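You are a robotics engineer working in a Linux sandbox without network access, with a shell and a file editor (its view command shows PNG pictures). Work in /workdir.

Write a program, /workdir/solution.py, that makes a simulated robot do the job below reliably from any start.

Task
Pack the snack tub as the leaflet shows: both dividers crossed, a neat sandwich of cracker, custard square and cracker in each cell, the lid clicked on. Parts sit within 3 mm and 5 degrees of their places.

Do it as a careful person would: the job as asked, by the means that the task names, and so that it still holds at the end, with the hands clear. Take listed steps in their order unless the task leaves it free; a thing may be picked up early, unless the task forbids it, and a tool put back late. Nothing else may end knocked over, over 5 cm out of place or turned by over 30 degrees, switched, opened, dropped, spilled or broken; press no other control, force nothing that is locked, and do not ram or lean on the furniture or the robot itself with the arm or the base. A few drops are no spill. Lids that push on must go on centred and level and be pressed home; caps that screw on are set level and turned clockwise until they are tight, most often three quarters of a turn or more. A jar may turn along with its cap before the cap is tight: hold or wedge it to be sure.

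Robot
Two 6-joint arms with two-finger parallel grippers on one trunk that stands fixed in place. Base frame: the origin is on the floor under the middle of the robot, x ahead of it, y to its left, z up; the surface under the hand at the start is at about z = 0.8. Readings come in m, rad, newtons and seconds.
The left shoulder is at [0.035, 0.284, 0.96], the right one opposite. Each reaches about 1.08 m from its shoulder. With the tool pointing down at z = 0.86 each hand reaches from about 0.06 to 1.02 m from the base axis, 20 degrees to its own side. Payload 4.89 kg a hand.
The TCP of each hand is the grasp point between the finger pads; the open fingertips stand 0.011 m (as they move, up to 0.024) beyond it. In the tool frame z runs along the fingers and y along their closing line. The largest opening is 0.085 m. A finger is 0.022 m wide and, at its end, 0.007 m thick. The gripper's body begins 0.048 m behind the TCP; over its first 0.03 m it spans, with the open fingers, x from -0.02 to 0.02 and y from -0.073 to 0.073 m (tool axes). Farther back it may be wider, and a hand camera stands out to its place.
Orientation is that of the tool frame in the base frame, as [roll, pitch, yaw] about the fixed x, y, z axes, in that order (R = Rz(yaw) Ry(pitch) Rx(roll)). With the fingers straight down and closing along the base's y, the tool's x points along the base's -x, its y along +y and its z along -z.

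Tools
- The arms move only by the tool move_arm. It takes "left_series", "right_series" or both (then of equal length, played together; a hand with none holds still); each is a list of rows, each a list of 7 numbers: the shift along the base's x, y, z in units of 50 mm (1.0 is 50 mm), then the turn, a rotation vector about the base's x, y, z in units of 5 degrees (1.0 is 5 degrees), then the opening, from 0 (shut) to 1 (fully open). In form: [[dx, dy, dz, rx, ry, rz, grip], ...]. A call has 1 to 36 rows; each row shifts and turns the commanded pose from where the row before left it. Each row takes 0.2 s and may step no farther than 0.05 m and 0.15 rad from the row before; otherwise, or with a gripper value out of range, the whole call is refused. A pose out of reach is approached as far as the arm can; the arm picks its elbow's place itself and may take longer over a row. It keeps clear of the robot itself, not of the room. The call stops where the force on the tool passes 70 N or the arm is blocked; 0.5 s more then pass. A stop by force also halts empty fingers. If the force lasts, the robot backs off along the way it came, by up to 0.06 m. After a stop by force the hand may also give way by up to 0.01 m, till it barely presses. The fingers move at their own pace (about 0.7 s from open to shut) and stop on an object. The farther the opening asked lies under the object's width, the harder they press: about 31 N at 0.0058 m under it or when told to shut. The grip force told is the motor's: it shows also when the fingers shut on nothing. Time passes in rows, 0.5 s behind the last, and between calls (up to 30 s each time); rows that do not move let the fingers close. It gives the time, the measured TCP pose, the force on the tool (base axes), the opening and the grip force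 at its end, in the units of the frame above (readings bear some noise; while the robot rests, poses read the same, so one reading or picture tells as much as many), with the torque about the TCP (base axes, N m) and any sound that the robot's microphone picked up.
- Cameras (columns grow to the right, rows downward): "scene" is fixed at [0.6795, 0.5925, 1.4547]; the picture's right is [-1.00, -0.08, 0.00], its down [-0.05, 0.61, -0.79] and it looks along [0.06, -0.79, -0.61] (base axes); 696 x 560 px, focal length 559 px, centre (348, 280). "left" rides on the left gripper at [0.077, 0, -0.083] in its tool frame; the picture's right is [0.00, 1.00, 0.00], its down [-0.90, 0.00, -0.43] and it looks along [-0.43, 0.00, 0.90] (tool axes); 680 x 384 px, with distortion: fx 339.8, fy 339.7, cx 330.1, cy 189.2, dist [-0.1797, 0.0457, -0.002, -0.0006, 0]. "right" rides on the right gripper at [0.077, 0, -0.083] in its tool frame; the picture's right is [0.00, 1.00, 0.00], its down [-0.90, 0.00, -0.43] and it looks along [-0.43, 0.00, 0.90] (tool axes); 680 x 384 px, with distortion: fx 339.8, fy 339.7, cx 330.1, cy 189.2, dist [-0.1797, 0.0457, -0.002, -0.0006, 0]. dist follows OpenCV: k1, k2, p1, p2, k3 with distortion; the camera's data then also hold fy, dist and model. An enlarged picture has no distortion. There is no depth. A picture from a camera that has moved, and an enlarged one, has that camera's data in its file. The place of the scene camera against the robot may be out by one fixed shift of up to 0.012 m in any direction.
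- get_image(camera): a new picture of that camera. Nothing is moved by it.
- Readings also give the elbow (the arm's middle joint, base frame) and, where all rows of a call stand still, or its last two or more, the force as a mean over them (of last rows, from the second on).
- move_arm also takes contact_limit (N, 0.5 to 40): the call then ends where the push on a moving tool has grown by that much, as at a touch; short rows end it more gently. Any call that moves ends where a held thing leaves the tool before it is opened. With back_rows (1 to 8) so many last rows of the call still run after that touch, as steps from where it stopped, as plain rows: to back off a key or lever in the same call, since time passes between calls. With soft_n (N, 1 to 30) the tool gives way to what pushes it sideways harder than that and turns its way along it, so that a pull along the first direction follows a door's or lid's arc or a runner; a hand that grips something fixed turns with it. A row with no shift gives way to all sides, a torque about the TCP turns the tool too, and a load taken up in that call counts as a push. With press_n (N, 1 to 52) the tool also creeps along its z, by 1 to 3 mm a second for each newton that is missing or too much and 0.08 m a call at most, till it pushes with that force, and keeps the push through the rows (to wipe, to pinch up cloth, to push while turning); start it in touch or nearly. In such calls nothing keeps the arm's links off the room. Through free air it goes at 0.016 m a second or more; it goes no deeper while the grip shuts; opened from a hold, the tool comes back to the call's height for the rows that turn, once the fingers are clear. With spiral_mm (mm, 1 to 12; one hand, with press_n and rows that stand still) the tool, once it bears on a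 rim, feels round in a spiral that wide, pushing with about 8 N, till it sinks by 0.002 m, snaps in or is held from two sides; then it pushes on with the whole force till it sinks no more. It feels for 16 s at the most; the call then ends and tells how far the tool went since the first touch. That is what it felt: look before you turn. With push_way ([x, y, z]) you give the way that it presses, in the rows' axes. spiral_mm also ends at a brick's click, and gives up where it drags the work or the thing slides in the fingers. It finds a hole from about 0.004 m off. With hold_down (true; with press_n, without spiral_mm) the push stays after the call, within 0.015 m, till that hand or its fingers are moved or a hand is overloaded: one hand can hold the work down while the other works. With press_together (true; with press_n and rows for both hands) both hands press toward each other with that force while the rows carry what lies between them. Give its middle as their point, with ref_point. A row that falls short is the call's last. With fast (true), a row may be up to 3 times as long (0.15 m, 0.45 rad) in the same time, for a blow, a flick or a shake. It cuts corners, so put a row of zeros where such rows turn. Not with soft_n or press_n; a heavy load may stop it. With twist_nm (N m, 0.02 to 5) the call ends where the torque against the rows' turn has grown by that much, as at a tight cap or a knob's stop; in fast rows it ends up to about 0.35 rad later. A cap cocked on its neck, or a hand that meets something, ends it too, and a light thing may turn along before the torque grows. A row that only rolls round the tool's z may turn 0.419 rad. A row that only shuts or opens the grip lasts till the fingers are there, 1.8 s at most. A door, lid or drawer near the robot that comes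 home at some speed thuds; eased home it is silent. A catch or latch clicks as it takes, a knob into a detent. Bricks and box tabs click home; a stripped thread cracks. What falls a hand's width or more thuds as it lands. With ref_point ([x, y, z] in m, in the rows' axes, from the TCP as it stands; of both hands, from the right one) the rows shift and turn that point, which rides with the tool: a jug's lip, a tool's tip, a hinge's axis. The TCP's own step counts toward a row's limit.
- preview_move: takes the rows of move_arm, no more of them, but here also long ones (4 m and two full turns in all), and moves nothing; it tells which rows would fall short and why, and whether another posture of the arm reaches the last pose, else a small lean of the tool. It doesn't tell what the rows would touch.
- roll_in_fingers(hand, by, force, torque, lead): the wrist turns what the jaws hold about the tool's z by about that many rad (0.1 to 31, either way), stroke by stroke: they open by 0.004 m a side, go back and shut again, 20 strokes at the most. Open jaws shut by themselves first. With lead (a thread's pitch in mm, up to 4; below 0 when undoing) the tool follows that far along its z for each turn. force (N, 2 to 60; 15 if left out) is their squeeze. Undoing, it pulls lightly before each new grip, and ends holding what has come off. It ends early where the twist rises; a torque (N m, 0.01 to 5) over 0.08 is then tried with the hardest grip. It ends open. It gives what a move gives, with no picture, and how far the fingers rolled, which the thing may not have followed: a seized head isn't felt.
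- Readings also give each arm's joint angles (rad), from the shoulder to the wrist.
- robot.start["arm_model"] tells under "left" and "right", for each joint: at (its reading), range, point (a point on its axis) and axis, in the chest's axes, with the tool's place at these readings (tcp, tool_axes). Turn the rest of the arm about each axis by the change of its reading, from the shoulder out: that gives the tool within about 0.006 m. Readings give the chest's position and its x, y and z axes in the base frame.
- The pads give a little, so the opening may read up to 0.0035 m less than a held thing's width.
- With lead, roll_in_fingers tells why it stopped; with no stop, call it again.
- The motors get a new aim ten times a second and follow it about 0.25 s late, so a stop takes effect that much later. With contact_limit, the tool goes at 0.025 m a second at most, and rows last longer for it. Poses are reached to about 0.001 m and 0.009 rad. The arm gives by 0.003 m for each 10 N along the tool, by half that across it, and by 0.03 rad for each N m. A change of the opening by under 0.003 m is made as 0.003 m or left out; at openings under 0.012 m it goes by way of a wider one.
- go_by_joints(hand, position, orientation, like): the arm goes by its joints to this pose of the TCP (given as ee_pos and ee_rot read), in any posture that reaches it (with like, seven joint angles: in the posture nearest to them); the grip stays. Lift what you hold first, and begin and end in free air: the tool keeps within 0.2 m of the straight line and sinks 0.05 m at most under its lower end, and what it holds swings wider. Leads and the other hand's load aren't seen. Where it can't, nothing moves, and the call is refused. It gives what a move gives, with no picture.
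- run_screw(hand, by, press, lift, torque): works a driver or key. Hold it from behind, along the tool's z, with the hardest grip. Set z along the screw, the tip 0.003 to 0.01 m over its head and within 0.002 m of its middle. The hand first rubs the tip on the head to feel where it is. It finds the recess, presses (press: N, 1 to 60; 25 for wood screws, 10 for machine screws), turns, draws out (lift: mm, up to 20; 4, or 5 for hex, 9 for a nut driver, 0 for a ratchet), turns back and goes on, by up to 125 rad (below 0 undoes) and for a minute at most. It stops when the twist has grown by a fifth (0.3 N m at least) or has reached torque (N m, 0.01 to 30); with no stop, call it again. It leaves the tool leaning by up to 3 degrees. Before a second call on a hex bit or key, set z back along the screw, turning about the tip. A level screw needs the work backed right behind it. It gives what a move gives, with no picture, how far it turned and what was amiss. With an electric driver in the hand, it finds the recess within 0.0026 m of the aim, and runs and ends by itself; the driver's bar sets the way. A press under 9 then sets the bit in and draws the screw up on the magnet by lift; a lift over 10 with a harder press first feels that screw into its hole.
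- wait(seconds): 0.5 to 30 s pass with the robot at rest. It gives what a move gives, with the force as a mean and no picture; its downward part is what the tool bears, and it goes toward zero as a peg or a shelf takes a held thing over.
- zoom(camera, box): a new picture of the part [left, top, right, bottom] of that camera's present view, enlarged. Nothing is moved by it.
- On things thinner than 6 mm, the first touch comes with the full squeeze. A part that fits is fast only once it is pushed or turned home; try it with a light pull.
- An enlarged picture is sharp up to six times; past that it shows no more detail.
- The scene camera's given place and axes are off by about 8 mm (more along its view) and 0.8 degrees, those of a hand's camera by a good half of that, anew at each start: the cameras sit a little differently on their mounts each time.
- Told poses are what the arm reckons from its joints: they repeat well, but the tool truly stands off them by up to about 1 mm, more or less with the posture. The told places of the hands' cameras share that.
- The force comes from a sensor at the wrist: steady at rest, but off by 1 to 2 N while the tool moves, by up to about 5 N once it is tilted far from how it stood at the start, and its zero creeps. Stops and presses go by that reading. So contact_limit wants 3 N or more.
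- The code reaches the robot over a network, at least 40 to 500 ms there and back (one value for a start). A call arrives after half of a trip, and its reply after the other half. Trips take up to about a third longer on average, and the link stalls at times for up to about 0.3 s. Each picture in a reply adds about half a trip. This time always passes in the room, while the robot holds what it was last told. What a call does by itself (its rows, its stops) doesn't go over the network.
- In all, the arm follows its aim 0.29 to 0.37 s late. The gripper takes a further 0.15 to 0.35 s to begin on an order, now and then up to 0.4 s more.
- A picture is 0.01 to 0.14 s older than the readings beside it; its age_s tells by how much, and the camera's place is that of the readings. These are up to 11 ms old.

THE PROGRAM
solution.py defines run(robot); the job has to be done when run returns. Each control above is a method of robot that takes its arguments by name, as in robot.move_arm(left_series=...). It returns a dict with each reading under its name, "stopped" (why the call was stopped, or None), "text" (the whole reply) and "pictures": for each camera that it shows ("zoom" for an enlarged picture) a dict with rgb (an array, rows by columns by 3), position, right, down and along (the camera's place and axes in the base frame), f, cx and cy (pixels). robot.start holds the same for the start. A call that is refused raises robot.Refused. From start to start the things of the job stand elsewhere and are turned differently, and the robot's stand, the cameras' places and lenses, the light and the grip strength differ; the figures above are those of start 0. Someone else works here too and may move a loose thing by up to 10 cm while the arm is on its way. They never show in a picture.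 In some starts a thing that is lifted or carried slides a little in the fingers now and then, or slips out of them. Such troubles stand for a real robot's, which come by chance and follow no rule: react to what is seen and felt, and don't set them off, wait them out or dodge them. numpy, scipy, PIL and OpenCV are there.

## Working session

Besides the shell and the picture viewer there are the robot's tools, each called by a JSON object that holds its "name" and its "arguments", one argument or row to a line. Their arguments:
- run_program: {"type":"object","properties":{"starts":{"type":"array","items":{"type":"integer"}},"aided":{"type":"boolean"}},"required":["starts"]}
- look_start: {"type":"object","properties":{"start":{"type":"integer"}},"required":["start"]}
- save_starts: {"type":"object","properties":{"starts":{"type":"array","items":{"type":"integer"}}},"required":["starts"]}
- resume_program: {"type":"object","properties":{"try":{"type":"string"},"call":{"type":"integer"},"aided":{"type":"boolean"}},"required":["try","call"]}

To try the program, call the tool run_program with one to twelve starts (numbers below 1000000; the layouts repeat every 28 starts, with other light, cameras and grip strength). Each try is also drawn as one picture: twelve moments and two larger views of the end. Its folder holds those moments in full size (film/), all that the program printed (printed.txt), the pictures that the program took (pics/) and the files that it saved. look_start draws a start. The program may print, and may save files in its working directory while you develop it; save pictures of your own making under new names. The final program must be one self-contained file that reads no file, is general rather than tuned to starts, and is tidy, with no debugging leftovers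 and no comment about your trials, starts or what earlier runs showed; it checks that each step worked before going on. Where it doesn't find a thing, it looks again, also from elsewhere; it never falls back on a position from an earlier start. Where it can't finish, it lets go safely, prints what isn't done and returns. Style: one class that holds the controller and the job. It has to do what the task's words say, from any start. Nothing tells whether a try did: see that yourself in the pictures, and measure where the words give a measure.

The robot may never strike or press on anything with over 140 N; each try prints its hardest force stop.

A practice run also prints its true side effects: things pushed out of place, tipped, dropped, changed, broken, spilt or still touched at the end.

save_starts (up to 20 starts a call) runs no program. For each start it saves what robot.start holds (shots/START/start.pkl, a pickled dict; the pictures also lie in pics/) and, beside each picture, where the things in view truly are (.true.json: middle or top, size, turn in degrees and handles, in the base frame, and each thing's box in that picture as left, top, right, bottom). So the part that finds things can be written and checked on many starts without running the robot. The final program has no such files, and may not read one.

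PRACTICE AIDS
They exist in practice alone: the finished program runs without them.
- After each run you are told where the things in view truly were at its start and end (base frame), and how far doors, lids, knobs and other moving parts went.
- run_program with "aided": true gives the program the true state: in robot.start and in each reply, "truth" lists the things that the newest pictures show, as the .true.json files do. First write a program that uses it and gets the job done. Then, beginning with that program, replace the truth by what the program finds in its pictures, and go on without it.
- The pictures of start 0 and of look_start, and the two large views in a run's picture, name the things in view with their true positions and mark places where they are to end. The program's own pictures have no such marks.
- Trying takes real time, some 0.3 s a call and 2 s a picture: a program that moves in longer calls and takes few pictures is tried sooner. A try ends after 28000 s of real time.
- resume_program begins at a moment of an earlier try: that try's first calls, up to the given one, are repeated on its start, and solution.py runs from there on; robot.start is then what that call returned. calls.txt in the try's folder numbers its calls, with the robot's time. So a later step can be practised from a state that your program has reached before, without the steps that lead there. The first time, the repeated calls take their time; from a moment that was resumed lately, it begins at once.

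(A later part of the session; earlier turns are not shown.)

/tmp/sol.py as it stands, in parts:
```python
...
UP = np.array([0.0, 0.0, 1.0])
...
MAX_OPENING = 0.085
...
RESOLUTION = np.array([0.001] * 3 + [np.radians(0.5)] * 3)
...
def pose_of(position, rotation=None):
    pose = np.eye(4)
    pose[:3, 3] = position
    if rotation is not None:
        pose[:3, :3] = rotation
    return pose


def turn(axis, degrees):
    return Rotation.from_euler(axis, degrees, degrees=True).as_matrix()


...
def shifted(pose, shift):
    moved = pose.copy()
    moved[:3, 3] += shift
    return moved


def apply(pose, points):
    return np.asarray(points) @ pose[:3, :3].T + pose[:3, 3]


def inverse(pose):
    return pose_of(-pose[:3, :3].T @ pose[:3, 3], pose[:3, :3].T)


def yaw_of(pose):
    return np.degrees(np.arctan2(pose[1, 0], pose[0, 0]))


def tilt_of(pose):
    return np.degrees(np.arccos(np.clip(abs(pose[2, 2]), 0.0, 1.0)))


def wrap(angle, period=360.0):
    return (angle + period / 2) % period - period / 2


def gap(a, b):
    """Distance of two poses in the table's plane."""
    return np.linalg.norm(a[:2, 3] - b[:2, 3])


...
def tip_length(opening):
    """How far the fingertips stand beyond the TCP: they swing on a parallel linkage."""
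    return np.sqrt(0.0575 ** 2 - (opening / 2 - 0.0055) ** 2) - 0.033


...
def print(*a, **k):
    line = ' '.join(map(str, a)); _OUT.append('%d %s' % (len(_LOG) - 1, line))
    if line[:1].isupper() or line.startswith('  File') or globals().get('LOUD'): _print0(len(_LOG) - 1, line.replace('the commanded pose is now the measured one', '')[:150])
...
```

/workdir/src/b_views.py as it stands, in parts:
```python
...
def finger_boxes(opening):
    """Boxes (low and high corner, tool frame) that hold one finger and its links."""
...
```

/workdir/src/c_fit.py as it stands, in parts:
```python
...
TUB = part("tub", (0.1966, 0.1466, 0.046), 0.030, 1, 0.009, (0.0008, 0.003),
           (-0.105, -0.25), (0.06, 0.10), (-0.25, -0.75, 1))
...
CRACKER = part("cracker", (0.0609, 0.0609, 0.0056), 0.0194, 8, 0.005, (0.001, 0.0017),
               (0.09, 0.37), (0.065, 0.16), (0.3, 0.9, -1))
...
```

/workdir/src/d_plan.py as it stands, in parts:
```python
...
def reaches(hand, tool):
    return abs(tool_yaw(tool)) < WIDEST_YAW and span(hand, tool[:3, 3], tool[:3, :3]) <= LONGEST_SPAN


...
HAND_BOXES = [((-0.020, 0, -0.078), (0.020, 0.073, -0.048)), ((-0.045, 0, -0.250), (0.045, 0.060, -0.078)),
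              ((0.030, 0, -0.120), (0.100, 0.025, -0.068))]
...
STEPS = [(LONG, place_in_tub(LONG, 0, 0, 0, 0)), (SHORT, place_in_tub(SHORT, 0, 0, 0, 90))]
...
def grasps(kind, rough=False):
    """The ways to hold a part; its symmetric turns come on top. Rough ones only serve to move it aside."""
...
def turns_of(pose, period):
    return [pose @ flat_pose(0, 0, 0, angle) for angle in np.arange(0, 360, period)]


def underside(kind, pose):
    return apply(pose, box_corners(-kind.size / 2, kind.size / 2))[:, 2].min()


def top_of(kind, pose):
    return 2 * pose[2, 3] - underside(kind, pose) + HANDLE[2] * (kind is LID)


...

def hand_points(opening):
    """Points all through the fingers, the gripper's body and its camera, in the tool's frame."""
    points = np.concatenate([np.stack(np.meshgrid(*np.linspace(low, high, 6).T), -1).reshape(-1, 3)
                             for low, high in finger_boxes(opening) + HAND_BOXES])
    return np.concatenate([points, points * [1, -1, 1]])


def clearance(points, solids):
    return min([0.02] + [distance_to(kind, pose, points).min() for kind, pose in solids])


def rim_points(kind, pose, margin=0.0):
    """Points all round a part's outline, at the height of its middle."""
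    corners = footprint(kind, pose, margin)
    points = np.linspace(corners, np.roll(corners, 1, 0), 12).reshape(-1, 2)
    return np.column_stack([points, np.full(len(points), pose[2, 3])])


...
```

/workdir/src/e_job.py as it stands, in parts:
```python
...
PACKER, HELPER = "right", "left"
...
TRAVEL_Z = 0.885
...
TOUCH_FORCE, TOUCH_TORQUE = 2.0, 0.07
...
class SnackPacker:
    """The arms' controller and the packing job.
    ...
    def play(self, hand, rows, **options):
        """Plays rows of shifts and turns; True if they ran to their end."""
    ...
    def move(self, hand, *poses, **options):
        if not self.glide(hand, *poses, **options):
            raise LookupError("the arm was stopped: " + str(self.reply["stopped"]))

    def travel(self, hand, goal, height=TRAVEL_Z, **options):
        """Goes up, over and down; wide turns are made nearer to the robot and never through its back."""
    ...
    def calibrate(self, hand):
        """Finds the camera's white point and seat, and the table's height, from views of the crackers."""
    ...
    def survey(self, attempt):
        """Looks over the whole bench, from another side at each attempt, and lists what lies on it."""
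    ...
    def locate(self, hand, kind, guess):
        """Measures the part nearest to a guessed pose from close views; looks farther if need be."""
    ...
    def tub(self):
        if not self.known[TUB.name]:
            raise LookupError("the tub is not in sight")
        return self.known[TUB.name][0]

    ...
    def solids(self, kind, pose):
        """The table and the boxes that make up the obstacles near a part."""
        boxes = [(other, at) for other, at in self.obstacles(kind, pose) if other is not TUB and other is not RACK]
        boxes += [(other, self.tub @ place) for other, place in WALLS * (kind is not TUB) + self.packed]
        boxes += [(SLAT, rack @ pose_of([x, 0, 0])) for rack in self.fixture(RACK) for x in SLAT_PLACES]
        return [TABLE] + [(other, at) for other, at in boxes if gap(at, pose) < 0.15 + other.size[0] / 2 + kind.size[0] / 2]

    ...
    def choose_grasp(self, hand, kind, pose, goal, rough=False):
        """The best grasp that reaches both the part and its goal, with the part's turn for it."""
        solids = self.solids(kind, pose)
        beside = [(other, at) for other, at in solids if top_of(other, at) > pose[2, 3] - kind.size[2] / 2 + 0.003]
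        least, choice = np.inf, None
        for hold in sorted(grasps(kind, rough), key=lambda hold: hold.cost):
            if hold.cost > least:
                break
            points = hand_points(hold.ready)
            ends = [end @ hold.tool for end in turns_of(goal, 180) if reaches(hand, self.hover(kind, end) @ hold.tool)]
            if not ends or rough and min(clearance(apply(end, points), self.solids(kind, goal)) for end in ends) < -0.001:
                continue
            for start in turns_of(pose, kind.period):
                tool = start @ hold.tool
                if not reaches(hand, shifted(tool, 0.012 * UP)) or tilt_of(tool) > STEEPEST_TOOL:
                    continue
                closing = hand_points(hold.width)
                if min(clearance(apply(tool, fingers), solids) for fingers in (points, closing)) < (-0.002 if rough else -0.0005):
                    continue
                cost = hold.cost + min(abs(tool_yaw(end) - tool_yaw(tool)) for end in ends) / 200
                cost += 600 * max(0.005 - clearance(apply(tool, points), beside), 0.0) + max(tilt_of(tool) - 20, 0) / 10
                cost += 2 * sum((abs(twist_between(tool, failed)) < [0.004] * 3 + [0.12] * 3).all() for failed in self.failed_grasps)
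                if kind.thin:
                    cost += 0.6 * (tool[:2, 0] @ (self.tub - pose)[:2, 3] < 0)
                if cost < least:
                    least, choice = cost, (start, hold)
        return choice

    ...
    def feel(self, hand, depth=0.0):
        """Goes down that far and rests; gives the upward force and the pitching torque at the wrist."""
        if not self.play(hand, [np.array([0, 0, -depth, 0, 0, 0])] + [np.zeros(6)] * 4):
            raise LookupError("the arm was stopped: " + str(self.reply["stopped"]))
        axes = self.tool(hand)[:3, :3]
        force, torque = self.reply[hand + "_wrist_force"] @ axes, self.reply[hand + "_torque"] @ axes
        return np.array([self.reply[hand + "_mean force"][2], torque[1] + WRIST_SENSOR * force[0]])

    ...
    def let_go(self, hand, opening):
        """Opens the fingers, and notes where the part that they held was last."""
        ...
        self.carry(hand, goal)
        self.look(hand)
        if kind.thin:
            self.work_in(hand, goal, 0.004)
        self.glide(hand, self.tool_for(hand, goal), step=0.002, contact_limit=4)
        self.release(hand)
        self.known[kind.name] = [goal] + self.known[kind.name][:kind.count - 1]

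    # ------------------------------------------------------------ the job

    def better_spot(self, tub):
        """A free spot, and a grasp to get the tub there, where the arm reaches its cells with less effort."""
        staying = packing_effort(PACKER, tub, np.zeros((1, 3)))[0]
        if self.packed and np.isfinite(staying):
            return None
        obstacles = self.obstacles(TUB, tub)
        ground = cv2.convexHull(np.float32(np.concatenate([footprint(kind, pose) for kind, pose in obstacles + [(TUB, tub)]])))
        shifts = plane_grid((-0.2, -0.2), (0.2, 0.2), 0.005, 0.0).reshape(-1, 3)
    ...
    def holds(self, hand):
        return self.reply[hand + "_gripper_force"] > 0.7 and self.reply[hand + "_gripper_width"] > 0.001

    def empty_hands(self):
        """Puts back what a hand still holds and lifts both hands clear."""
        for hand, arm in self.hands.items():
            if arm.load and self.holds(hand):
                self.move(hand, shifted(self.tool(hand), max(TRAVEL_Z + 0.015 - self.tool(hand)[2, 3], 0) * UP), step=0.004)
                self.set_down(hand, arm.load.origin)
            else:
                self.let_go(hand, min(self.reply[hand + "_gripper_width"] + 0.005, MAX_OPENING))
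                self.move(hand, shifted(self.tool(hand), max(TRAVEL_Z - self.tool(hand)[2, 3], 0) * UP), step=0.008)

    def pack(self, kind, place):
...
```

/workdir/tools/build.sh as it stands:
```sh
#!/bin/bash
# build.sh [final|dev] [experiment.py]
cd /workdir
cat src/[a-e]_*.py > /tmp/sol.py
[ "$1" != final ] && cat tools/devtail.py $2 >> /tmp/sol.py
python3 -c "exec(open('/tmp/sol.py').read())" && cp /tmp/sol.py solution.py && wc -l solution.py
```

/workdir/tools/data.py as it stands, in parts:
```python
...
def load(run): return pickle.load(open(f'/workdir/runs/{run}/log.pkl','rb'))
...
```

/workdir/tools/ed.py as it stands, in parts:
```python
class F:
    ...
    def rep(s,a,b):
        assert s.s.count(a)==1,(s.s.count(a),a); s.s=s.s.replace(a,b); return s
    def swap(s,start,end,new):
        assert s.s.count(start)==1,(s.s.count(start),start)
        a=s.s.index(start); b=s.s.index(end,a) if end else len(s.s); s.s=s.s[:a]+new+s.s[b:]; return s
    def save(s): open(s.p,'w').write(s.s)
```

{"name": "run_program", "arguments": {
  "starts": [1,3,6,4],
  "aided": true
}}

```text
start 1: the program ran to its end; ended at 1399 s after 613 calls; force stops 0; side effects: none; picture: runs/028_start1/film.png
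truly, at the start (base frame, m): snack tub middle [0.826, -0.005, 0.823], turned -91.0 degrees; long divider middle [0.862, -0.26, 0.823], turned -76.0 degrees; short divider middle [0.808, -0.273, 0.823], turned -76.0 degrees; plain cracker middle [0.601, 0.276, 0.817], turned -91.0 degrees; plain cracker middle [0.671, 0.273, 0.817], turned -91.0 degrees; custard square middle [0.665, -0.358, 0.805], turned -91.0 degrees; plain cracker middle [0.597, 0.186, 0.817], turned -93.0 degrees; plain cracker middle [0.667, 0.183, 0.817], turned -95.0 degrees; custard square middle [0.704, -0.236, 0.813], turned -90.0 degrees; plain cracker middle [0.594, 0.096, 0.817], turned -93.0 degrees; plain cracker middle [0.664, 0.093, 0.817], turned -95.0 degrees; custard square middle [0.573, -0.104, 0.813], turned -38.0 degrees; plain cracker middle [0.59, 0.006, 0.817], turned -90.0 degrees; plain cracker middle [0.66, 0.003, 0.817], turned -92.0 degrees; custard square middle [0.625, -0.218, 0.813], turned -79.0 degrees; snack tub lid middle [0.801, 0.238, 0.814], turned -94.0 degrees
truly, at the end (base frame, m): snack tub middle [0.802, -0.017, 0.823], turned -91.0 degrees; long divider middle [0.802, -0.016, 0.819], turned -91.0 degrees; short divider middle [0.803, -0.016, 0.819], turned -1.0 degrees; plain cracker middle [0.601, 0.276, 0.817], turned -91.0 degrees; plain cracker middle [0.671, 0.273, 0.817], turned -91.0 degrees; custard square middle [0.665, -0.358, 0.805], turned -91.0 degrees; plain cracker middle [0.597, 0.186, 0.817], turned -93.0 degrees; plain cracker middle [0.667, 0.183, 0.817], turned -95.0 degrees; custard square middle [0.704, -0.236, 0.813], turned -90.0 degrees; plain cracker middle [0.594, 0.096, 0.817], turned -93.0 degrees; plain cracker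 middle [0.831, 0.041, 0.822], turned -91.0 degrees; custard square middle [0.573, -0.104, 0.813], turned -38.0 degrees; plain cracker middle [0.59, 0.006, 0.817], turned -90.0 degrees; plain cracker middle [0.66, 0.003, 0.817], turned -92.0 degrees; custard square middle [0.625, -0.218, 0.813], turned -79.0 degrees; snack tub lid middle [0.801, 0.238, 0.814], turned -94.0 degrees
355 DROP 2 cracker [-49.  41.  38.]
355 Looking again: staged.
388 Looking again: the arm was stopped: stopped in row 6 (right hand): the force on the tool changed by as much as was asked; the commanded pose now lies 
421 Looking again: the arm was stopped: stopped in row 6 (right hand): the force on the tool changed by as much as was asked; the commanded pose now lies 
460 Looking again: the arm was stopped: stopped in row 7 (right hand): the force on the tool changed by as much as was asked; the commanded pose now lies 
493 Looking again: the arm was stopped: stopped in row 4 (right hand): the force on the tool changed by as much as was asked; the commanded pose now lies 
526 Looking again: the arm was stopped: stopped in row 5 (right hand): the force on the tool changed by as much as was asked; the commanded pose now lies 
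565 Looking again: the arm was stopped: stopped in row 4 (right hand): the force on the tool changed by as much as was asked; the commanded pose now lies 
604 Looking again: the arm was stopped: stopped in row 6 (right hand): the force on the tool changed by as much as was asked; the commanded pose now lies 
613 Stopped: the cracker could not be put in its place. Not packed: cracker, cracker, cracker, cracker, custard square, custard square, custard square, cu

start 3: the program ran to its end; ended at 1192 s after 603 calls; force stops 0; side effects: none; picture: runs/028_start3/film.png
truly, at the start (base frame, m): snack tub middle [0.935, -0.117, 0.823], turned -87.0 degrees; long divider middle [0.953, -0.359, 0.823], turned -99.0 degrees; short divider middle [0.898, -0.35, 0.823], turned -99.0 degrees; plain cracker middle [0.685, 0.2, 0.817], turned -84.0 degrees; plain cracker middle [0.754, 0.205, 0.817], turned -84.0 degrees; custard square middle [0.778, -0.199, 0.813], turned 149.0 degrees; plain cracker middle [0.691, 0.11, 0.817], turned -87.0 degrees; plain cracker middle [0.761, 0.115, 0.817], turned -88.0 degrees; custard square middle [0.689, -0.338, 0.813], turned 27.0 degrees; plain cracker middle [0.697, 0.021, 0.817], turned -86.0 degrees; plain cracker middle [0.767, 0.025, 0.817], turned -88.0 degrees; custard square middle [0.674, -0.194, 0.813], turned -176.0 degrees; plain cracker middle [0.704, -0.069, 0.817], turned -83.0 degrees; plain cracker middle [0.773, -0.064, 0.817], turned -85.0 degrees; custard square middle [0.812, -0.494, 0.805], turned -142.0 degrees; snack tub lid middle [0.919, 0.136, 0.814], turned -84.0 degrees
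truly, at the end (base frame, m): snack tub middle [0.86, -0.128, 0.834], turned -83.0 degrees; long divider middle [0.86, -0.128, 0.83], turned -83.0 degrees; short divider middle [0.86, -0.128, 0.83], turned 7.0 degrees; plain cracker middle [0.685, 0.2, 0.817], turned -84.0 degrees; plain cracker middle [0.754, 0.205, 0.817], turned -84.0 degrees; custard square middle [0.778, -0.199, 0.813], turned 150.0 degrees; plain cracker middle [0.691, 0.11, 0.817], turned -87.0 degrees; plain cracker middle [0.761, 0.115, 0.817], turned -88.0 degrees; custard square middle [0.689, -0.338, 0.813], turned 27.0 degrees; plain cracker middle [0.697, 0.021, 0.817], turned -86.0 degrees; plain cracker middle [0.767, 0.025, 0.817], turned -88.0 degrees; custard square middle [0.674, -0.194, 0.813], turned -176.0 degrees; plain cracker middle [0.704, -0.069, 0.817], turned -83.0 degrees; plain cracker middle [0.82, -0.088, 0.823], turned -83.0 degrees; custard square middle [0.812, -0.494, 0.805], turned -142.0 degrees; snack tub lid middle [0.919, 0.136, 0.814], turned -84.0 degrees
423 DROP 2 cracker [-48. -32.  38.]
423 Looking again: staged.
456 Looking again: the arm was stopped: stopped in row 6 (right hand): the force on the tool changed by as much as was asked; the commanded pose now lies 
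489 Looking again: the arm was stopped: stopped in row 5 (right hand): the force on the tool changed by as much as was asked; the commanded pose now lies 
507 Looking again: the tub is not in sight.
540 Looking again: the arm was stopped: stopped in row 6 (right hand): the force on the tool changed by as much as was asked; the commanded pose now lies 
558 Looking again: the tub is not in sight.
576 Looking again: the tub is not in sight.
594 Looking again: the tub is not in sight.
603 Stopped: the cracker could not be put in its place. Not packed: cracker, cracker, cracker, cracker, custard square, custard square, custard square, cu

start 6: the program ran to its end; ended at 1580 s after 655 calls; force stops 0; side effects: none; picture: runs/028_start6/film.png
truly, at the start (base frame, m): snack tub middle [0.864, -0.09, 0.823], turned -90.0 degrees; long divider middle [0.923, -0.32, 0.823], turned -63.0 degrees; short divider middle [0.873, -0.345, 0.823], turned -63.0 degrees; plain cracker middle [0.65, 0.273, 0.817], turned -92.0 degrees; plain cracker middle [0.719, 0.268, 0.817], turned -92.0 degrees; custard square middle [0.73, -0.154, 0.813], turned -33.0 degrees; plain cracker middle [0.644, 0.183, 0.817], turned -95.0 degrees; plain cracker middle [0.714, 0.179, 0.817], turned -96.0 degrees; custard square middle [0.739, -0.329, 0.813], turned 28.0 degrees; plain cracker middle [0.638, 0.093, 0.817], turned -94.0 degrees; plain cracker middle [0.708, 0.089, 0.817], turned -96.0 degrees; custard square middle [0.615, -0.196, 0.812], turned -174.0 degrees; plain cracker middle [0.632, 0.003, 0.817], turned -91.0 degrees; plain cracker middle [0.702, -0.001, 0.817], turned -93.0 degrees; custard square middle [0.654, -0.276, 0.813], turned -92.0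 degrees; snack tub lid middle [0.866, 0.201, 0.814], turned -93.0 degrees
truly, at the end (base frame, m): snack tub middle [0.844, -0.108, 0.823], turned -81.0 degrees; long divider middle [0.844, -0.107, 0.819], turned -81.0 degrees; short divider middle [0.844, -0.108, 0.819], turned 9.0 degrees; plain cracker middle [0.65, 0.273, 0.817], turned -92.0 degrees; plain cracker middle [0.719, 0.268, 0.817], turned -92.0 degrees; custard square middle [0.736, -0.158, 0.813], turned -28.0 degrees; plain cracker middle [0.644, 0.183, 0.817], turned -95.0 degrees; plain cracker middle [0.714, 0.179, 0.817], turned -96.0 degrees; custard square middle [0.739, -0.329, 0.813], turned 28.0 degrees; plain cracker middle [0.638, 0.093, 0.817], turned -94.0 degrees; plain cracker middle [0.819, -0.157, 0.807], turned -82.0 degrees; custard square middle [0.615, -0.196, 0.812], turned -174.0 degrees; plain cracker middle [0.632, 0.003, 0.817], turned -91.0 degrees; plain cracker middle [0.874, -0.054, 0.807], turned -81.0 degrees; custard square middle [0.654, -0.276, 0.813], turned -92.0 degrees; snack tub lid middle [0.866, 0.201, 0.814], turned -93.0 degrees
371 Looking again: the cracker doesn't sit right.
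415 DROP 3 cracker [48. -2. 38.]
415 Looking again: staged.
448 Looking again: the arm was stopped: stopped in row 5 (right hand): the force on the tool changed by as much as was asked; the commanded pose now lies 
481 Looking again: the arm was stopped: stopped in row 5 (right hand): the force on the tool changed by as much as was asked; the commanded pose now lies 
514 Looking again: the arm was stopped: stopped in row 5 (right hand): the force on the tool changed by as much as was asked; the commanded pose now lies 
547 Looking again: the arm was stopped: stopped in row 3 (right hand): the force on the tool changed by as much as was asked; the commanded pose now lies 
580 Looking again: the arm was stopped: stopped in row 3 (right hand): the force on the tool changed by as much as was asked; the commanded pose now lies 
613 Looking again: the arm was stopped: stopped in row 5 (right hand): the force on the tool changed by as much as was asked; the commanded pose now lies 
646 Looking again: the arm was stopped: stopped in row 5 (right hand): the force on the tool changed by as much as was asked; the commanded pose now lies 
655 Stopped: the cracker could not be put in its place. Not packed: cracker, cracker, cracker, custard square, custard square, custard square, custard squ

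start 4: the program ran to its end; ended at 3287 s after 1369 calls; force stops 0; side effects: none; picture: runs/028_start4/film.png
truly, at the start (base frame, m): snack tub middle [0.898, -0.11, 0.823], turned -90.0 degrees; long divider middle [0.896, -0.407, 0.823], turned -75.0 degrees; short divider middle [0.842, -0.421, 0.823], turned -75.0 degrees; plain cracker middle [0.646, 0.176, 0.817], turned -90.0 degrees; plain cracker middle [0.716, 0.174, 0.817], turned -90.0 degrees; custard square middle [0.728, -0.242, 0.813], turned -96.0 degrees; plain cracker middle [0.643, 0.086, 0.817], turned -93.0 degrees; plain cracker middle [0.713, 0.084, 0.817], turned -94.0 degrees; custard square middle [0.741, -0.344, 0.813], turned -138.0 degrees; plain cracker middle [0.641, -0.004, 0.817], turned -92.0 degrees; plain cracker middle [0.71, -0.006, 0.817], turned -94.0 degrees; custard square middle [0.656, -0.173, 0.811], turned 179.0 degrees; plain cracker middle [0.638, -0.094, 0.817], turned -89.0 degrees; plain cracker middle [0.708, -0.096, 0.817], turned -91.0 degrees; custard square middle [0.631, -0.382, 0.812], turned -180.0 degrees; snack tub lid middle [0.901, 0.151, 0.814], turned -99.0 degrees
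truly, at the end (base frame, m): snack tub middle [0.855, -0.131, 0.823], turned -91.0 degrees; short divider middle [0.854, -0.131, 0.819], turned 179.0 degrees; plain cracker middle [0.818, -0.179, 0.823], turned -91.0 degrees; plain cracker middle [0.818, -0.081, 0.823], turned -91.0 degrees; plain cracker middle [0.822, -0.081, 0.807], turned -92.0 degrees; custard square middle [0.819, -0.081, 0.815], turned 179.0 degrees; plain cracker middle [0.819, -0.178, 0.807], turned -91.0 degrees; custard square middle [0.818, -0.178, 0.815], turned 179.0 degrees; snack tub lid middle [0.855, -0.131, 0.852], turned -91.0 degrees; custard board middle [0.689, -0.285, 0.804], turned -96.0 degrees
219 Looking again: the short divider slipped out of the fingers.
451 DROP 2 cracker [-48.   4.  37.]
451 Looking again: staged.
509 Looking again: the cracker doesn't sit right.
619 DROP 4 cracker [-49. -85.  38.]
619 Looking again: staged.
690 DROP 5 cracker [ 49. -83.  38.]
690 Looking again: staged.
768 DROP 6 custard square [-49. -42.  41.]
768 Looking again: staged.
850 DROP 7 custard square [ 48. -72.  40.]
850 Looking again: staged.
967 DROP 9 custard square [ 193. -191.   46.]
967 Looking again: staged.
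1048 DROP 10 cracker [-49.  46.  38.]
1048 Looking again: staged.
1091 DROP 11 cracker [ 48. -28.  38.]
1091 Looking again: staged.
1169 DROP 12 cracker [-122. -128.   38.]
1169 Looking again: staged.
1248 DROP 13 cracker [-122. -165.   39.]
1248 Looking again: staged.
1368 Lid off [-0.8  1.9  0.7] 0.0
1369 The tub is packed and its lid is on.
```

```bash
cd /workdir/tools; cat dbg.py | head -80; cat > t_stop.py <<'E'
import sys
from dbg import *
for run in sys.argv[1:]:
    L=load(run)
    for i,e in enumerate(L):
        r=e['reply']
        if r.get('stopped'):
            h='right' if 'right_series' in e['args'] else 'left'
            print(run,i,'>'.join(e['stack'][2:]),e['args'].get('contact_limit'),np.round(r[h+'_ee_pos'],3),np.round(r[h+'_wrist_force'],1),r['stopped'][:60])
E
python3 t_stop.py 028_start1 028_start3 028_start6 028_start4
```

```text
"""dbg.py run [list a b | show i j k ...]"""
import sys; sys.path.insert(0,'/workdir/tools')
from data import *
exec(libs('a','b','c','d')); G=globals()
KINDS={k.name:k for k in (TUB,LID,CRACKER,CUSTARD,LONG,SHORT)}
TN={'tub':'snack tub','lid':'snack tub lid','cracker':'plain cracker'}
def getview(L,i):
    e=L[i]; st=e['state']; h=e['args']['camera']
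    v=make_view(e['reply']['pictures'][h],np.eye(4) if st['seat'] is None else st['seat'],st['rise']); v.rgb/=st['white']
    v.tool=v.told@inverse(CAMERA); hide_fingers(v,v.tool,st['width'],5); v.index=i; return v
def truth_err(L,i,kind,pose):
    T=[t for t in (L[i]['reply'].get('truth') or []) if t['name']==TN.get(kind,kind)]
    if not T: return ''
    t=min(T,key=lambda t:np.linalg.norm(np.array(t['centre'])-pose[:3,3])); c=np.array(t['centre'])
    if kind=='lid': c[2]-=0.008
    return 'err %s y%.0f t%.0f/%.0f'%(((pose[:3,3]-c)*1e3).round(1),wrap(yaw_of(pose)-t['yaw'],KINDS[kind].period),tilt_of(pose),t['tilt'])
def listing(L,a,b,moves=True):
    for i in range(a,min(b,len(L))):
        e=L[i]; r=e['reply']
        if e['call']=='move_arm':
            h='right' if 'right_series' in e['args'] else 'left'
            if moves or r['stopped']: print(i,'/'.join(e['stack'][-3:]),len(e['args'][h+'_series']),np.array(r[h+'_ee_pos']),'F',r[h+'_wrist_force'],'w %.1f %.1fN'%(r[h+'_gripper_width']*1e3,r[h+'_gripper_force']),(r['stopped'] or '')[:70])
        elif e['call']=='get_image':
            print(i,'IMG','/'.join(e['stack'][-3:-1]))
            for n in e['notes']:
                if n['by']!='detect' or len(e['notes'])<5: print('     ',n['by'],n['kind'],'sup %.2f str %.2f seen %.2f g%.1f'%(n['support'],n.get('strength',0),n['seen'],n.get('growth',0)*1e3),n['pose'][:3,3],'%.2f'%yaw_of(n['pose']),truth_err(L,i,n['kind'],n['pose']))
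def show(L,ids,out='a.png',cols=2,scale=1):
    ims=[]
    for i in ids:
        v=getview(L,i); fits=[(KINDS[n['kind']],n['pose']) for e in L[i:i+2] for n in e['notes'] if i in n['views']]
        ims.append(draw(G,v,fits))
    sheet(ims,out,cols,scale,ids)
def moved(L,thr=0.0025):
    last={}
    for i,e in enumerate(L):
        for t in (e['reply'].get('truth') or []):
            c=np.array(t['centre']); l=last.setdefault(t['name'],[])
            if l and min(np.linalg.norm(c-o) for o in l[-8:])>thr and not e.get('state',{}).get('load',None): print(i,'/'.join(e.get('stack',[])[-4:-2]),t['name'],c,t['yaw'],t['tilt'])
            if not l or min(np.linalg.norm(c-o) for o in l)>thr: l.append(c)
if __name__=='__main__':
    L=load(sys.argv[1]); n=[int(x) for x in sys.argv[3:]]
    if sys.argv[2]=='list': listing(L,*n)
    elif sys.argv[2]=='fits': listing(L,*n,moves=False)
    elif sys.argv[2]=='moved': moved(L)
    else: show(L,n)
028_start1 388 fetch>move_to_rack>pick>move 4 [0.828 0.039 0.861] [ 0.8 -1.1  2.4] stopped in row 6 (right hand): the force on the tool changed
028_start1 421 fetch>move_to_rack>pick>move 4 [0.832 0.039 0.861] [-0.6 -1.   2.1] stopped in row 6 (right hand): the force on the tool changed
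028_start1 460 fetch>move_to_rack>pick>move 4 [0.822 0.04  0.862] [-0.5 -0.8  1.5] stopped in row 7 (right hand): the force on the tool changed
028_start1 493 fetch>move_to_rack>pick>move 4 [0.838 0.038 0.861] [0.9 0.8 1.5] stopped in row 4 (right hand): the force on the tool changed
028_start1 526 fetch>move_to_rack>pick>move 4 [0.827 0.04  0.862] [-1.1 -0.4  2.1] stopped in row 5 (right hand): the force on the tool changed
028_start1 565 fetch>move_to_rack>pick>move 4 [0.836 0.04  0.862] [-0.2 -1.   1.1] stopped in row 4 (right hand): the force on the tool changed
028_start1 604 fetch>move_to_rack>pick>move 4 [0.819 0.04  0.862] [ 0.2 -1.4  1.3] stopped in row 6 (right hand): the force on the tool changed
028_start3 456 fetch>move_to_rack>pick>move 4 [ 0.868 -0.093  0.844] [ 0.2 -0.5  1. ] stopped in row 6 (right hand): the force on the tool changed
028_start3 489 fetch>pick>move 4 [ 0.86  -0.09   0.846] [ 0.3 -1.3  2.1] stopped in row 5 (right hand): the force on the tool changed
028_start3 540 fetch>pick>move 4 [ 0.86  -0.088  0.841] [ 1.  -0.1 -1.8] stopped in row 6 (right hand): the force on the tool changed
028_start6 448 fetch>move_to_rack>pick>move 4 [ 0.833 -0.147  0.844] [ 0.8 -1.1  1.3] stopped in row 5 (right hand): the force on the tool changed
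028_start6 481 fetch>move_to_rack>pick>move 4 [ 0.825 -0.15   0.845] [ 1.2 -1.3  1.2] stopped in row 5 (right hand): the force on the tool changed
028_start6 514 fetch>move_to_rack>pick>move 4 [ 0.816 -0.154  0.844] [ 0.  -1.2  2. ] stopped in row 5 (right hand): the force on the tool changed
028_start6 547 fetch>move_to_rack>pick>move 4 [ 0.82  -0.157  0.862] [ 1.1 -1.   3.1] stopped in row 3 (right hand): the force on the tool changed
028_start6 580 fetch>move_to_rack>pick>move 4 [ 0.82  -0.157  0.862] [-0.6 -2.   2.9] stopped in row 3 (right hand): the force on the tool changed
028_start6 613 fetch>move_to_rack>pick>move 4 [ 0.811 -0.159  0.845] [ 0.9 -1.5  1.1] stopped in row 5 (right hand): the force on the tool changed
028_start6 646 fetch>move_to_rack>pick>move 4 [ 0.829 -0.156  0.844] [ 0.6 -1.2  1.6] stopped in row 5 (right hand): the force on the tool changed
028_start4 545 fetch>pick 5 [ 0.892 -0.082  0.824] [-0.1  0.   0.6] stopped in row 4 (right hand): the force on the tool changed
```

```bash
cd /workdir/tools; python3 dbg.py 028_start1 list 352 389 | cut -c1-200 | grep -v "^      fit_loose\|search_fallen" | tail -42; grep -a "fallen" ../runs/028_start1/out.txt; python3 dbg.py 028_start1 show 379 381 385 387
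```

```text
353 carry/travel/move 8 [0.8278 0.0288 0.8775] F [-0.5, -0.2, 0.6] w 60.5 8.5N 
354 carry/travel/move 2 [0.8424 0.0295 0.8782] F [-0.9, 0.1, 0.4] w 72.8 0.0N 
355 carry/travel/move 1 [0.8422 0.0296 0.8779] F [-0.6, 0.0, 0.5] w 72.8 0.0N 
356 empty_hands/let_go/set_opening 1 [0.8422 0.0296 0.8779] F [-0.6, 0.2, 0.6] w 77.5 0.1N 
357 pack/empty_hands/move 2 [0.8422 0.0296 0.8844] F [-0.1, 0.8, 0.6] w 77.5 0.1N 
358 empty_hands/let_go/set_opening 1 [0.4612 0.4997 1.0795] F [0.7, 0.7, 0.3] w 85.3 0.1N 
359 pack/empty_hands/move 2 [0.4612 0.4997 1.0795] F [0.5, 0.5, 0.3] w 85.3 0.0N 
360 park/travel/move 23 [ 0.4607 -0.4993  1.0799] F [0.0, 0.6, 0.2] w 77.5 0.2N 
361 scan/travel/move 13 [0.6207 0.1493 1.0792] F [1.6, 1.2, 0.2] w 85.3 0.1N 
362 IMG scan/_look
363 scan/travel/move 8 [0.8195 0.1496 1.0792] F [0.2, 0.3, 0.1] w 85.3 0.0N 
364 IMG scan/_look
365 park/travel/move 16 [0.4595 0.4993 1.0795] F [1.0, 0.5, 0.4] w 85.3 0.1N 
366 scan/travel/move 14 [ 0.6205 -0.0988  1.0803] F [-0.6, 0.2, 1.6] w 77.5 0.1N 
367 IMG scan/_look
368 scan/travel/move 9 [ 0.8203 -0.1202  1.0792] F [-0.8, 0.2, 1.0] w 77.5 0.0N 
369 IMG scan/_look
370 scan/travel/move 12 [ 0.8201 -0.4503  1.0795] F [-0.4, 0.5, 1.1] w 77.5 0.1N 
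371 IMG scan/_look
372 scan/travel/move 9 [ 0.6001 -0.4507  1.0798] F [0.0, 0.7, 0.5] w 77.5 0.1N 
373 IMG scan/_look
374 look_round/travel/move 16 [ 0.7969 -0.0096  0.9591] F [0.1, 0.6, 0.8] w 85.3 0.0N 
375 IMG look_round/_look
376 look_round/travel/move 25 [ 0.8063 -0.026   0.9591] F [-0.2, 0.5, -0.7] w 85.3 0.0N 
377 IMG look_round/_look
      detect tub sup 1.00 str 0.77 seen 0.92 g-0.0 [ 0.8004 -0.0188  0.823 ] -91.02 err [-0.6  0.2  0. ] y-0 t0/0
      detect tub sup 1.00 str 0.77 seen 0.92 g-0.0 [ 0.8004 -0.0188  0.823 ] 88.98 err [-0.6  0.2  0. ] y-0 t0/0
378 look_round/travel/move 2 [ 0.8063 -0.026   0.959 ] F [-0.4, -0.1, 0.2] w 85.3 0.1N 
379 IMG look_round/_look
380 look_round/travel/move 25 [ 0.798  -0.0112  0.9591] F [0.9, 0.0, 0.4] w 85.3 0.1N 
381 IMG look_round/_look
      detect tub sup 1.00 str 0.77 seen 0.92 g0.0 [ 0.8004 -0.0184  0.823 ] -91.03 err [-0.6  0.6  0. ] y-0 t0/0
      detect tub sup 1.00 str 0.77 seen 0.92 g0.0 [ 0.8004 -0.0184  0.823 ] 88.97 err [-0.6  0.6  0. ] y-0 t0/0
382 look_round/travel/move 6 [0.8097 0.0506 0.9076] F [0.6, 0.0, 1.1] w 85.3 0.0N 
383 IMG look_round/_look
384 look_round/travel/move 25 [0.8254 0.0187 0.9092] F [-0.3, 0.1, -0.2] w 85.3 0.1N 
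385 IMG look_round/_look
      locate cracker sup 0.86 str 0.81 seen 1.00 g-0.1 [0.8265 0.0394 0.823 ] -0.63 err [-2.5  0.4  1. ] y0 t28/30
386 pick/travel/move 10 [0.8247 0.0391 0.8776] F [0.4, 0.5, 1.0] w 69.1 0.1N 
387 IMG pick/_look
      pick cracker sup 0.72 str 0.71 seen 1.00 g-0.3 [0.8254 0.0394 0.8236] -0.04 err [-3.6  0.4  1.6] y1 t28/30
388 move_to_rack/pick/move 7 [0.8278 0.0389 0.8614] F [0.8, -1.1, 2.4] w 69.8 0.2N stopped in row 6 (right hand): the force on the tool changed by as muc
457   fallen? cracker (array([0.8286, 0.0399, 0.8216]), 30, np.float64(0.88))
562   fallen? cracker (array([0.8292, 0.04  , 0.8219]), 30, np.float64(0.89))
601   fallen? cracker (array([0.8295, 0.0402, 0.8221]), 30, np.float64(0.92))
```

View /workdir/view/a.png

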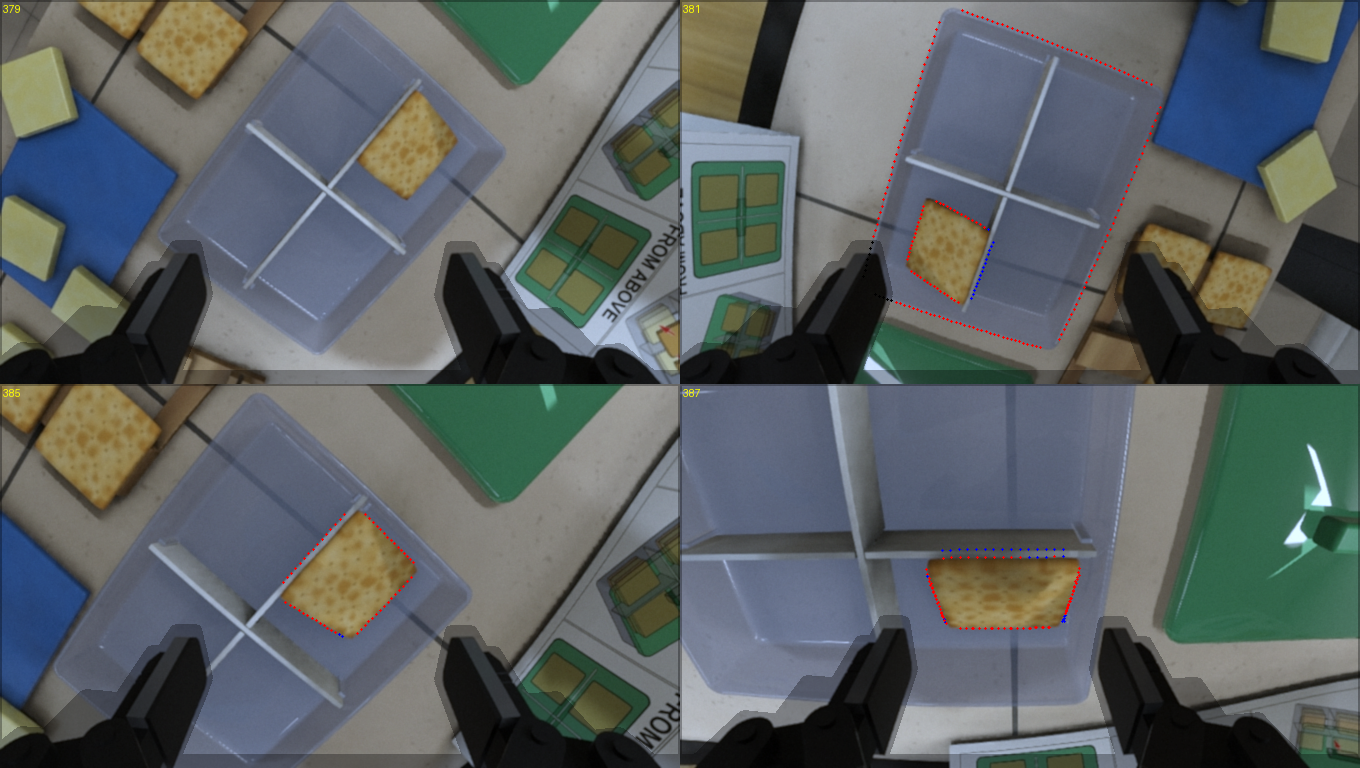

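```bash
cd /workdir/tools; grep -av "Looking again: the arm" ../runs/028_start6/out.txt | cut -c1-150 | head -30; echo; grep -av "caught\|sags\|pushed" ../runs/028_start4/out.txt | cut -c1-130; python3 dbg.py 028_start3 list 485 495 | cut -c1-200
```

```text
131    sags [-0.0002 -0.0019]
188   pushed None -0.0018891834014973519
195 long divider [0. 0.] off [ 0.   0.6 -0.1] -0.1 0.7 tub moved [0.2 0.3]
248    sags [-0.0005 -0.0014]
290   caught at 0.0141 2.8 -0.048 [0. 0. 0.]
297   caught at 0.0141 2.7 -0.062 [0. 1. 1.]
304   caught at 0.0141 2.8 -0.051 [ 0. -1. -1.]
329   pushed (np.float64(6.37), np.float64(0.12812500014504785)) -0.0019078890450694441
336 short divider [0. 0.] off [0.  0.3 0. ] -0.0 0.2 tub moved [0.  0.2]
364    touch None 0.0034
371 cracker [-0.0485  0.036 ] off [-0.6 -0.5 -1.7] 0.9 4.1 tub moved [-0.5  0.1]
371 Looking again: the cracker doesn't sit right.
397 cracker [-0.0485  0.036 ] off [-0.8 -0.5 -1.3] 0.8 3.6 tub moved [0. 0.]
415 DROP 3 cracker [48. -2. 38.]
415 Looking again: staged.
655 Stopped: the cracker could not be put in its place. Not packed: cracker, cracker, cracker, custard square, custard square, custard square, custard

207 long divider [0. 0.] off [ 0.  -0.4 -0.5] -0.1 0.2 tub moved [0.1 0.1]
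219 Looking again: the short divider slipped out of the fingers.
434 short divider [0. 0.] off [-0.  -0.4  0.7] -0.0 0.0 tub moved [1.  0.1]
451 DROP 2 cracker [-48.   4.  37.]
451 Looking again: staged.
502    touch None 0.004
509 cracker [-0.0485  0.036 ] off [ 2.8  0.2 -0.7] 0.4 0.0 tub moved [-0.5 -0.2]
509 Looking again: the cracker doesn't sit right.
535 cracker [-0.0485  0.036 ] off [ 2.8  0.2 -0.6] 0.5 0.0 tub moved [ 0.1 -0. ]
562    touch None 0.0003
569 cracker [-0.0485  0.036 ] off [-0.3 -1.1  0.1] 0.0 0.0 tub moved [-0.5  0.2]
595    touch None 0.0036
602 cracker [0.0485 0.036 ] off [ 0.  -0.2 -0.2] 0.3 0.0 tub moved [0.2 0. ]
619 DROP 4 cracker [-49. -85.  38.]
619 Looking again: staged.
666    touch None 0.0062
673 cracker [-0.0485 -0.036 ] off [ 0.4  0.6 -1. ] 0.3 0.0 tub moved [-0.   0.2]
690 DROP 5 cracker [ 49. -83.  38.]
690 Looking again: staged.
743    touch None 0.0036
750 cracker [ 0.0485 -0.036 ] off [ 0.9  0.5 -0.5] 0.4 0.0 tub moved [0.2 0. ]
768 DROP 6 custard square [-49. -42.  41.]
768 Looking again: staged.
824    touch None 0.0002
831 custard square [-0.0485  0.036 ] off [ 0.9  0.6 -0.1] 0.1 0.0 tub moved [-0.1 -0.1]
850 DROP 7 custard square [ 48. -72.  40.]
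850 Looking again: staged.
907    touch None -0.0
914 custard square [0.0485 0.036 ] off [ 1.2  0.8 -0. ] 0.2 0.0 tub moved [-0.  -0.1]
943    touch None -0.0002
950 custard square [-0.0485 -0.036 ] off [0.3 0.7 0.4] -0.1 0.0 tub moved [-0.1 -0. ]
967 DROP 9 custard square [ 193. -191.   46.]
967 Looking again: staged.
1024    touch None -0.0003
1031 custard square [ 0.0485 -0.036 ] off [ 0.9  0.4 -0.1] 0.1 0.0 tub moved [-0.1 -0.1]
1048 DROP 10 cracker [-49.  46.  38.]
1048 Looking again: staged.
1074 cracker [-0.0485  0.036 ] off [-2.   0.7 -0.3] 1.2 0.0 tub moved [-0.2 -0. ]
1091 DROP 11 cracker [ 48. -28.  38.]
1091 Looking again: staged.
1146    touch None -0.0005
1153 cracker [0.0485 0.036 ] off [ 0.   0.3 -1.6] 0.1 0.0 tub moved [0.2 0.1]
1169 DROP 12 cracker [-122. -128.   38.]
1169 Looking again: staged.
1225    touch None -0.0003
1232 cracker [-0.0485 -0.036 ] off [-0.3  1.1 -0.1] -0.1 0.0 tub moved [0.  0.2]
1248 DROP 13 cracker [-122. -165.   39.]
1248 Looking again: staged.
1304    touch None 0.0
1311 cracker [ 0.0485 -0.036 ] off [ 0.2 -0.2 -0.8] -0.0 0.0 tub moved [0. 0.]
1357    pressed 18.200000000000003 snap
1359    weight 3.49
1368 Lid off [-0.8  1.9  0.7] 0.0
1369 The tub is packed and its lid is on.
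485 look_round/travel/move 25 [ 0.8635 -0.0728  0.8943] F [-0.6, -0.6, -1.2] w 85.2 0.1N 
486 IMG look_round/_look
      fit_loose cracker sup 1.00 str 0.99 seen 1.00 g-0.3 [ 0.8673 -0.091   0.8066] 0.31 err [ 0.3  0.  -0.4] y-1 t1/0
      fit_loose cracker sup 1.00 str 0.99 seen 1.00 g-0.3 [ 0.8673 -0.0908  0.8067] 0.35 err [ 0.3  0.2 -0.3] y-1 t0/0
      locate cracker sup 1.00 str 0.99 seen 1.00 g-0.3 [ 0.8673 -0.0908  0.8067] 0.35 err [ 0.3  0.2 -0.3] y-1 t0/0
487 pick/travel/move 18 [ 0.8579 -0.0907  0.8576] F [1.2, -0.2, 0.5] w 70.0 0.1N 
488 IMG pick/_look
      pick cracker sup 0.88 str 0.77 seen 1.00 g-0.2 [ 0.8671 -0.0908  0.8067] 0.86 err [ 0.1  0.2 -0.3] y-0 t0/0
      fit_loose cracker sup 1.00 str 0.94 seen 1.00 g-0.3 [ 0.8673 -0.0909  0.807 ] 0.56 err [ 0.3  0.1 -0. ] y-0 t1/0
      fit_loose cracker sup 1.00 str 0.94 seen 1.00 g-0.3 [ 0.8673 -0.0908  0.8067] 0.47 err [ 0.3  0.2 -0.3] y-1 t0/0
489 fetch/pick/move 7 [ 0.8602 -0.0902  0.8456] F [0.3, -1.3, 2.1] w 70.0 0.3N stopped in row 5 (right hand): the force on the tool changed by as muc
490 empty_hands/let_go/set_opening 1 [ 0.8601 -0.0904  0.8455] F [0.0, -1.4, 0.6] w 74.8 0.1N 
491 pack/empty_hands/move 6 [ 0.8599 -0.0905  0.8844] F [1.1, -0.4, 0.0] w 75.1 0.0N 
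492 empty_hands/let_go/set_opening 1 [0.4602 0.4999 1.0793] F [0.3, 0.5, 0.1] w 85.2 0.0N 
493 pack/empty_hands/move 2 [0.4602 0.4999 1.0793] F [0.4, 0.7, 0.3] w 85.2 0.1N 
494 park/travel/move 22 [ 0.4591 -0.5003  1.0791] F [0.8, -0.5, 0.2] w 75.1 0.0N 
```

```bash
cd /workdir/tools; cat ed.py; cat > /tmp/e1.py <<'E'
from ed import F
F('d_plan.py').swap('def hand_points(opening):','def rim_points(','''def clearance(tool, opening, solids):
    """The least gap between the hand and any of the solids; below zero where they overlap."""
    if not solids:
        return np.inf
    boxes = np.array(finger_boxes(opening) + HAND_BOXES)
    boxes = np.concatenate([boxes, boxes * [1, -1, 1]])
    poses = np.array([inverse(tool) @ pose for _, pose in solids])
    theirs = poses[:, :3, :3].swapaxes(1, 2)
    ours = np.broadcast_to(np.eye(3), theirs.shape)
    axes = np.concatenate([ours, theirs, np.cross(ours[:, :, None], theirs[:, None]).reshape(-1, 9, 3)], 1)
    axes = (axes / np.maximum(np.linalg.norm(axes, axis=2, keepdims=True), 1e-6)).swapaxes(1, 2)
    reach = abs(boxes[:, 1] - boxes[:, 0]) @ abs(axes) + np.array([[kind.size] for kind, _ in solids]) @ abs(theirs @ axes)
    gaps = abs((boxes.mean(1) - poses[:, None, :3, 3]) @ axes) - reach / 2
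    return np.where(reach > 1e-4, gaps, -np.inf).max(2).min()


''').save()
f=F('e_job.py')
f.rep('''            points = hand_points(hold.ready)
''','')
f.rep("min(clearance(apply(end, points), self.solids(kind, goal)) for end in ends) < -0.001","min(clearance(end, hold.ready, self.solids(kind, goal)) for end in ends) < -0.001")
f.rep('''                closing = hand_points(hold.width)
                if min(clearance(apply(tool, fingers), solids) for fingers in (points, closing)) < (-0.002 if rough else -0.0005):
''','''                if min(clearance(tool, opening, solids) for opening in (hold.ready, hold.width)) < -0.0005:
''')
f.rep("clearance(apply(tool, points), beside)","clearance(tool, hold.ready, beside)")
f.rep('''            else:
                self.let_go(hand, min(self.reply[hand + "_gripper_width"] + 0.005, MAX_OPENING))
''','''            else:
                self.let_go(hand, min(self.reply[hand + "_gripper_width"] + 0.004 * self.holds(hand), MAX_OPENING))
''')
f.rep('''    # ------------------------------------------------------------ the job
''','''    def drag(self, kind, pose):
        """Slides a part that lies in the tub to the middle of its cell, with the fingertips on its top."""
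        hand, opening = PACKER, 0.03
        cell = min((self.tub @ place for _, place in STEPS[2:6]), key=lambda at: gap(at, pose))
        swing = wrap(yaw_of(cell) - yaw_of(pose), kind.period)
        tools = [end @ hold.tool for hold in grasps(kind) for end in turns_of(cell, 180)]
        rotation = next((tool[:3, :3] for tool in tools if reaches(hand, shifted(tool, 0.03 * UP))), tools[0][:3, :3])
        tool = pose_of([*pose[:2, 3], top_of(kind, pose) + 0.004], turn("z", -swing) @ rotation) @ pose_of([0, 0, -tip_length(opening)])
        self.hands[hand].opening = opening
        self.travel(hand, shifted(tool, (TRAVEL_Z - tool[2, 3]) * UP))
        self.move(hand, tool, step=0.004, contact_limit=4)
        twist = np.array([*(cell - pose)[:2, 3], 0, 0, 0, np.radians(swing)])
        count = int(np.ceil(np.max(abs(twist) / RESOLUTION / [1, 1, 1, 1, 1, 3])))
        free, lowest = self.feel(hand)[0], tool[2, 3] - np.ptp([top_of(kind, pose), underside(kind, pose)]) - 0.003
        for _ in range(count):
            while (f := self.feel(hand)[0] - free) < TOUCH_FORCE and self.tool(hand)[2, 3] > lowest:
                self.feel(hand, RESOLUTION[2])
            print("   drag", round(f, 1), self.tool(hand)[:3, 3].round(4), self.reply[hand + "_wrist_force"])
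            self.play(hand, [twist / count])
        self.move(hand, shifted(self.tool(hand), (TRAVEL_Z - self.tool(hand)[2, 3]) * UP), step=0.008)

    # ------------------------------------------------------------ the job
''')
f.save()
E
PYTHONPATH=. python3 /tmp/e1.py
cat > x_drag.py <<'E'
def experiment(robot):
    P=SnackPacker(robot); P.packed=list(STEPS[:2])
    for h in P.hands: P.hands[h].opening=P.reply[h+'_gripper_width']
    P.empty_hands(); P.calibrate(PACKER); P.hands[HELPER].seat=np.eye(4); P.hands[HELPER].white=P.hands[PACKER].white
    P.survey(0)
    P.known[TUB.name]=[max(turns_of(P.tub,180),key=lambda p:p[0,1])]
    for k in range(3):
        P.locate(PACKER,TUB,P.tub)
        g=min(P.known['cracker'],key=lambda p:gap(p,P.tub))
        pose,views=P.locate(PACKER,CRACKER,g)
        o=inverse(P.tub)@pose
        print('At',(o[:3,3]*1e3).round(1),round(wrap(yaw_of(o),90),1),round(tilt_of(o),1),'tub',P.tub[:2,3].round(4),round(yaw_of(P.tub),1))
        if k<2: P.drag(CRACKER,pose)
E
./build.sh dev /workdir/tools/x_drag.py
```

```text
class F:
    def __init__(s,p): s.p='/workdir/src/'+p; s.s=open(s.p).read()
    def rep(s,a,b):
        assert s.s.count(a)==1,(s.s.count(a),a); s.s=s.s.replace(a,b); return s
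    def swap(s,start,end,new):
        assert s.s.count(start)==1,(s.s.count(start),start)
        a=s.s.index(start); b=s.s.index(end,a) if end else len(s.s); s.s=s.s[:a]+new+s.s[b:]; return s
    def save(s): open(s.p,'w').write(s.s)
1685 solution.py
```

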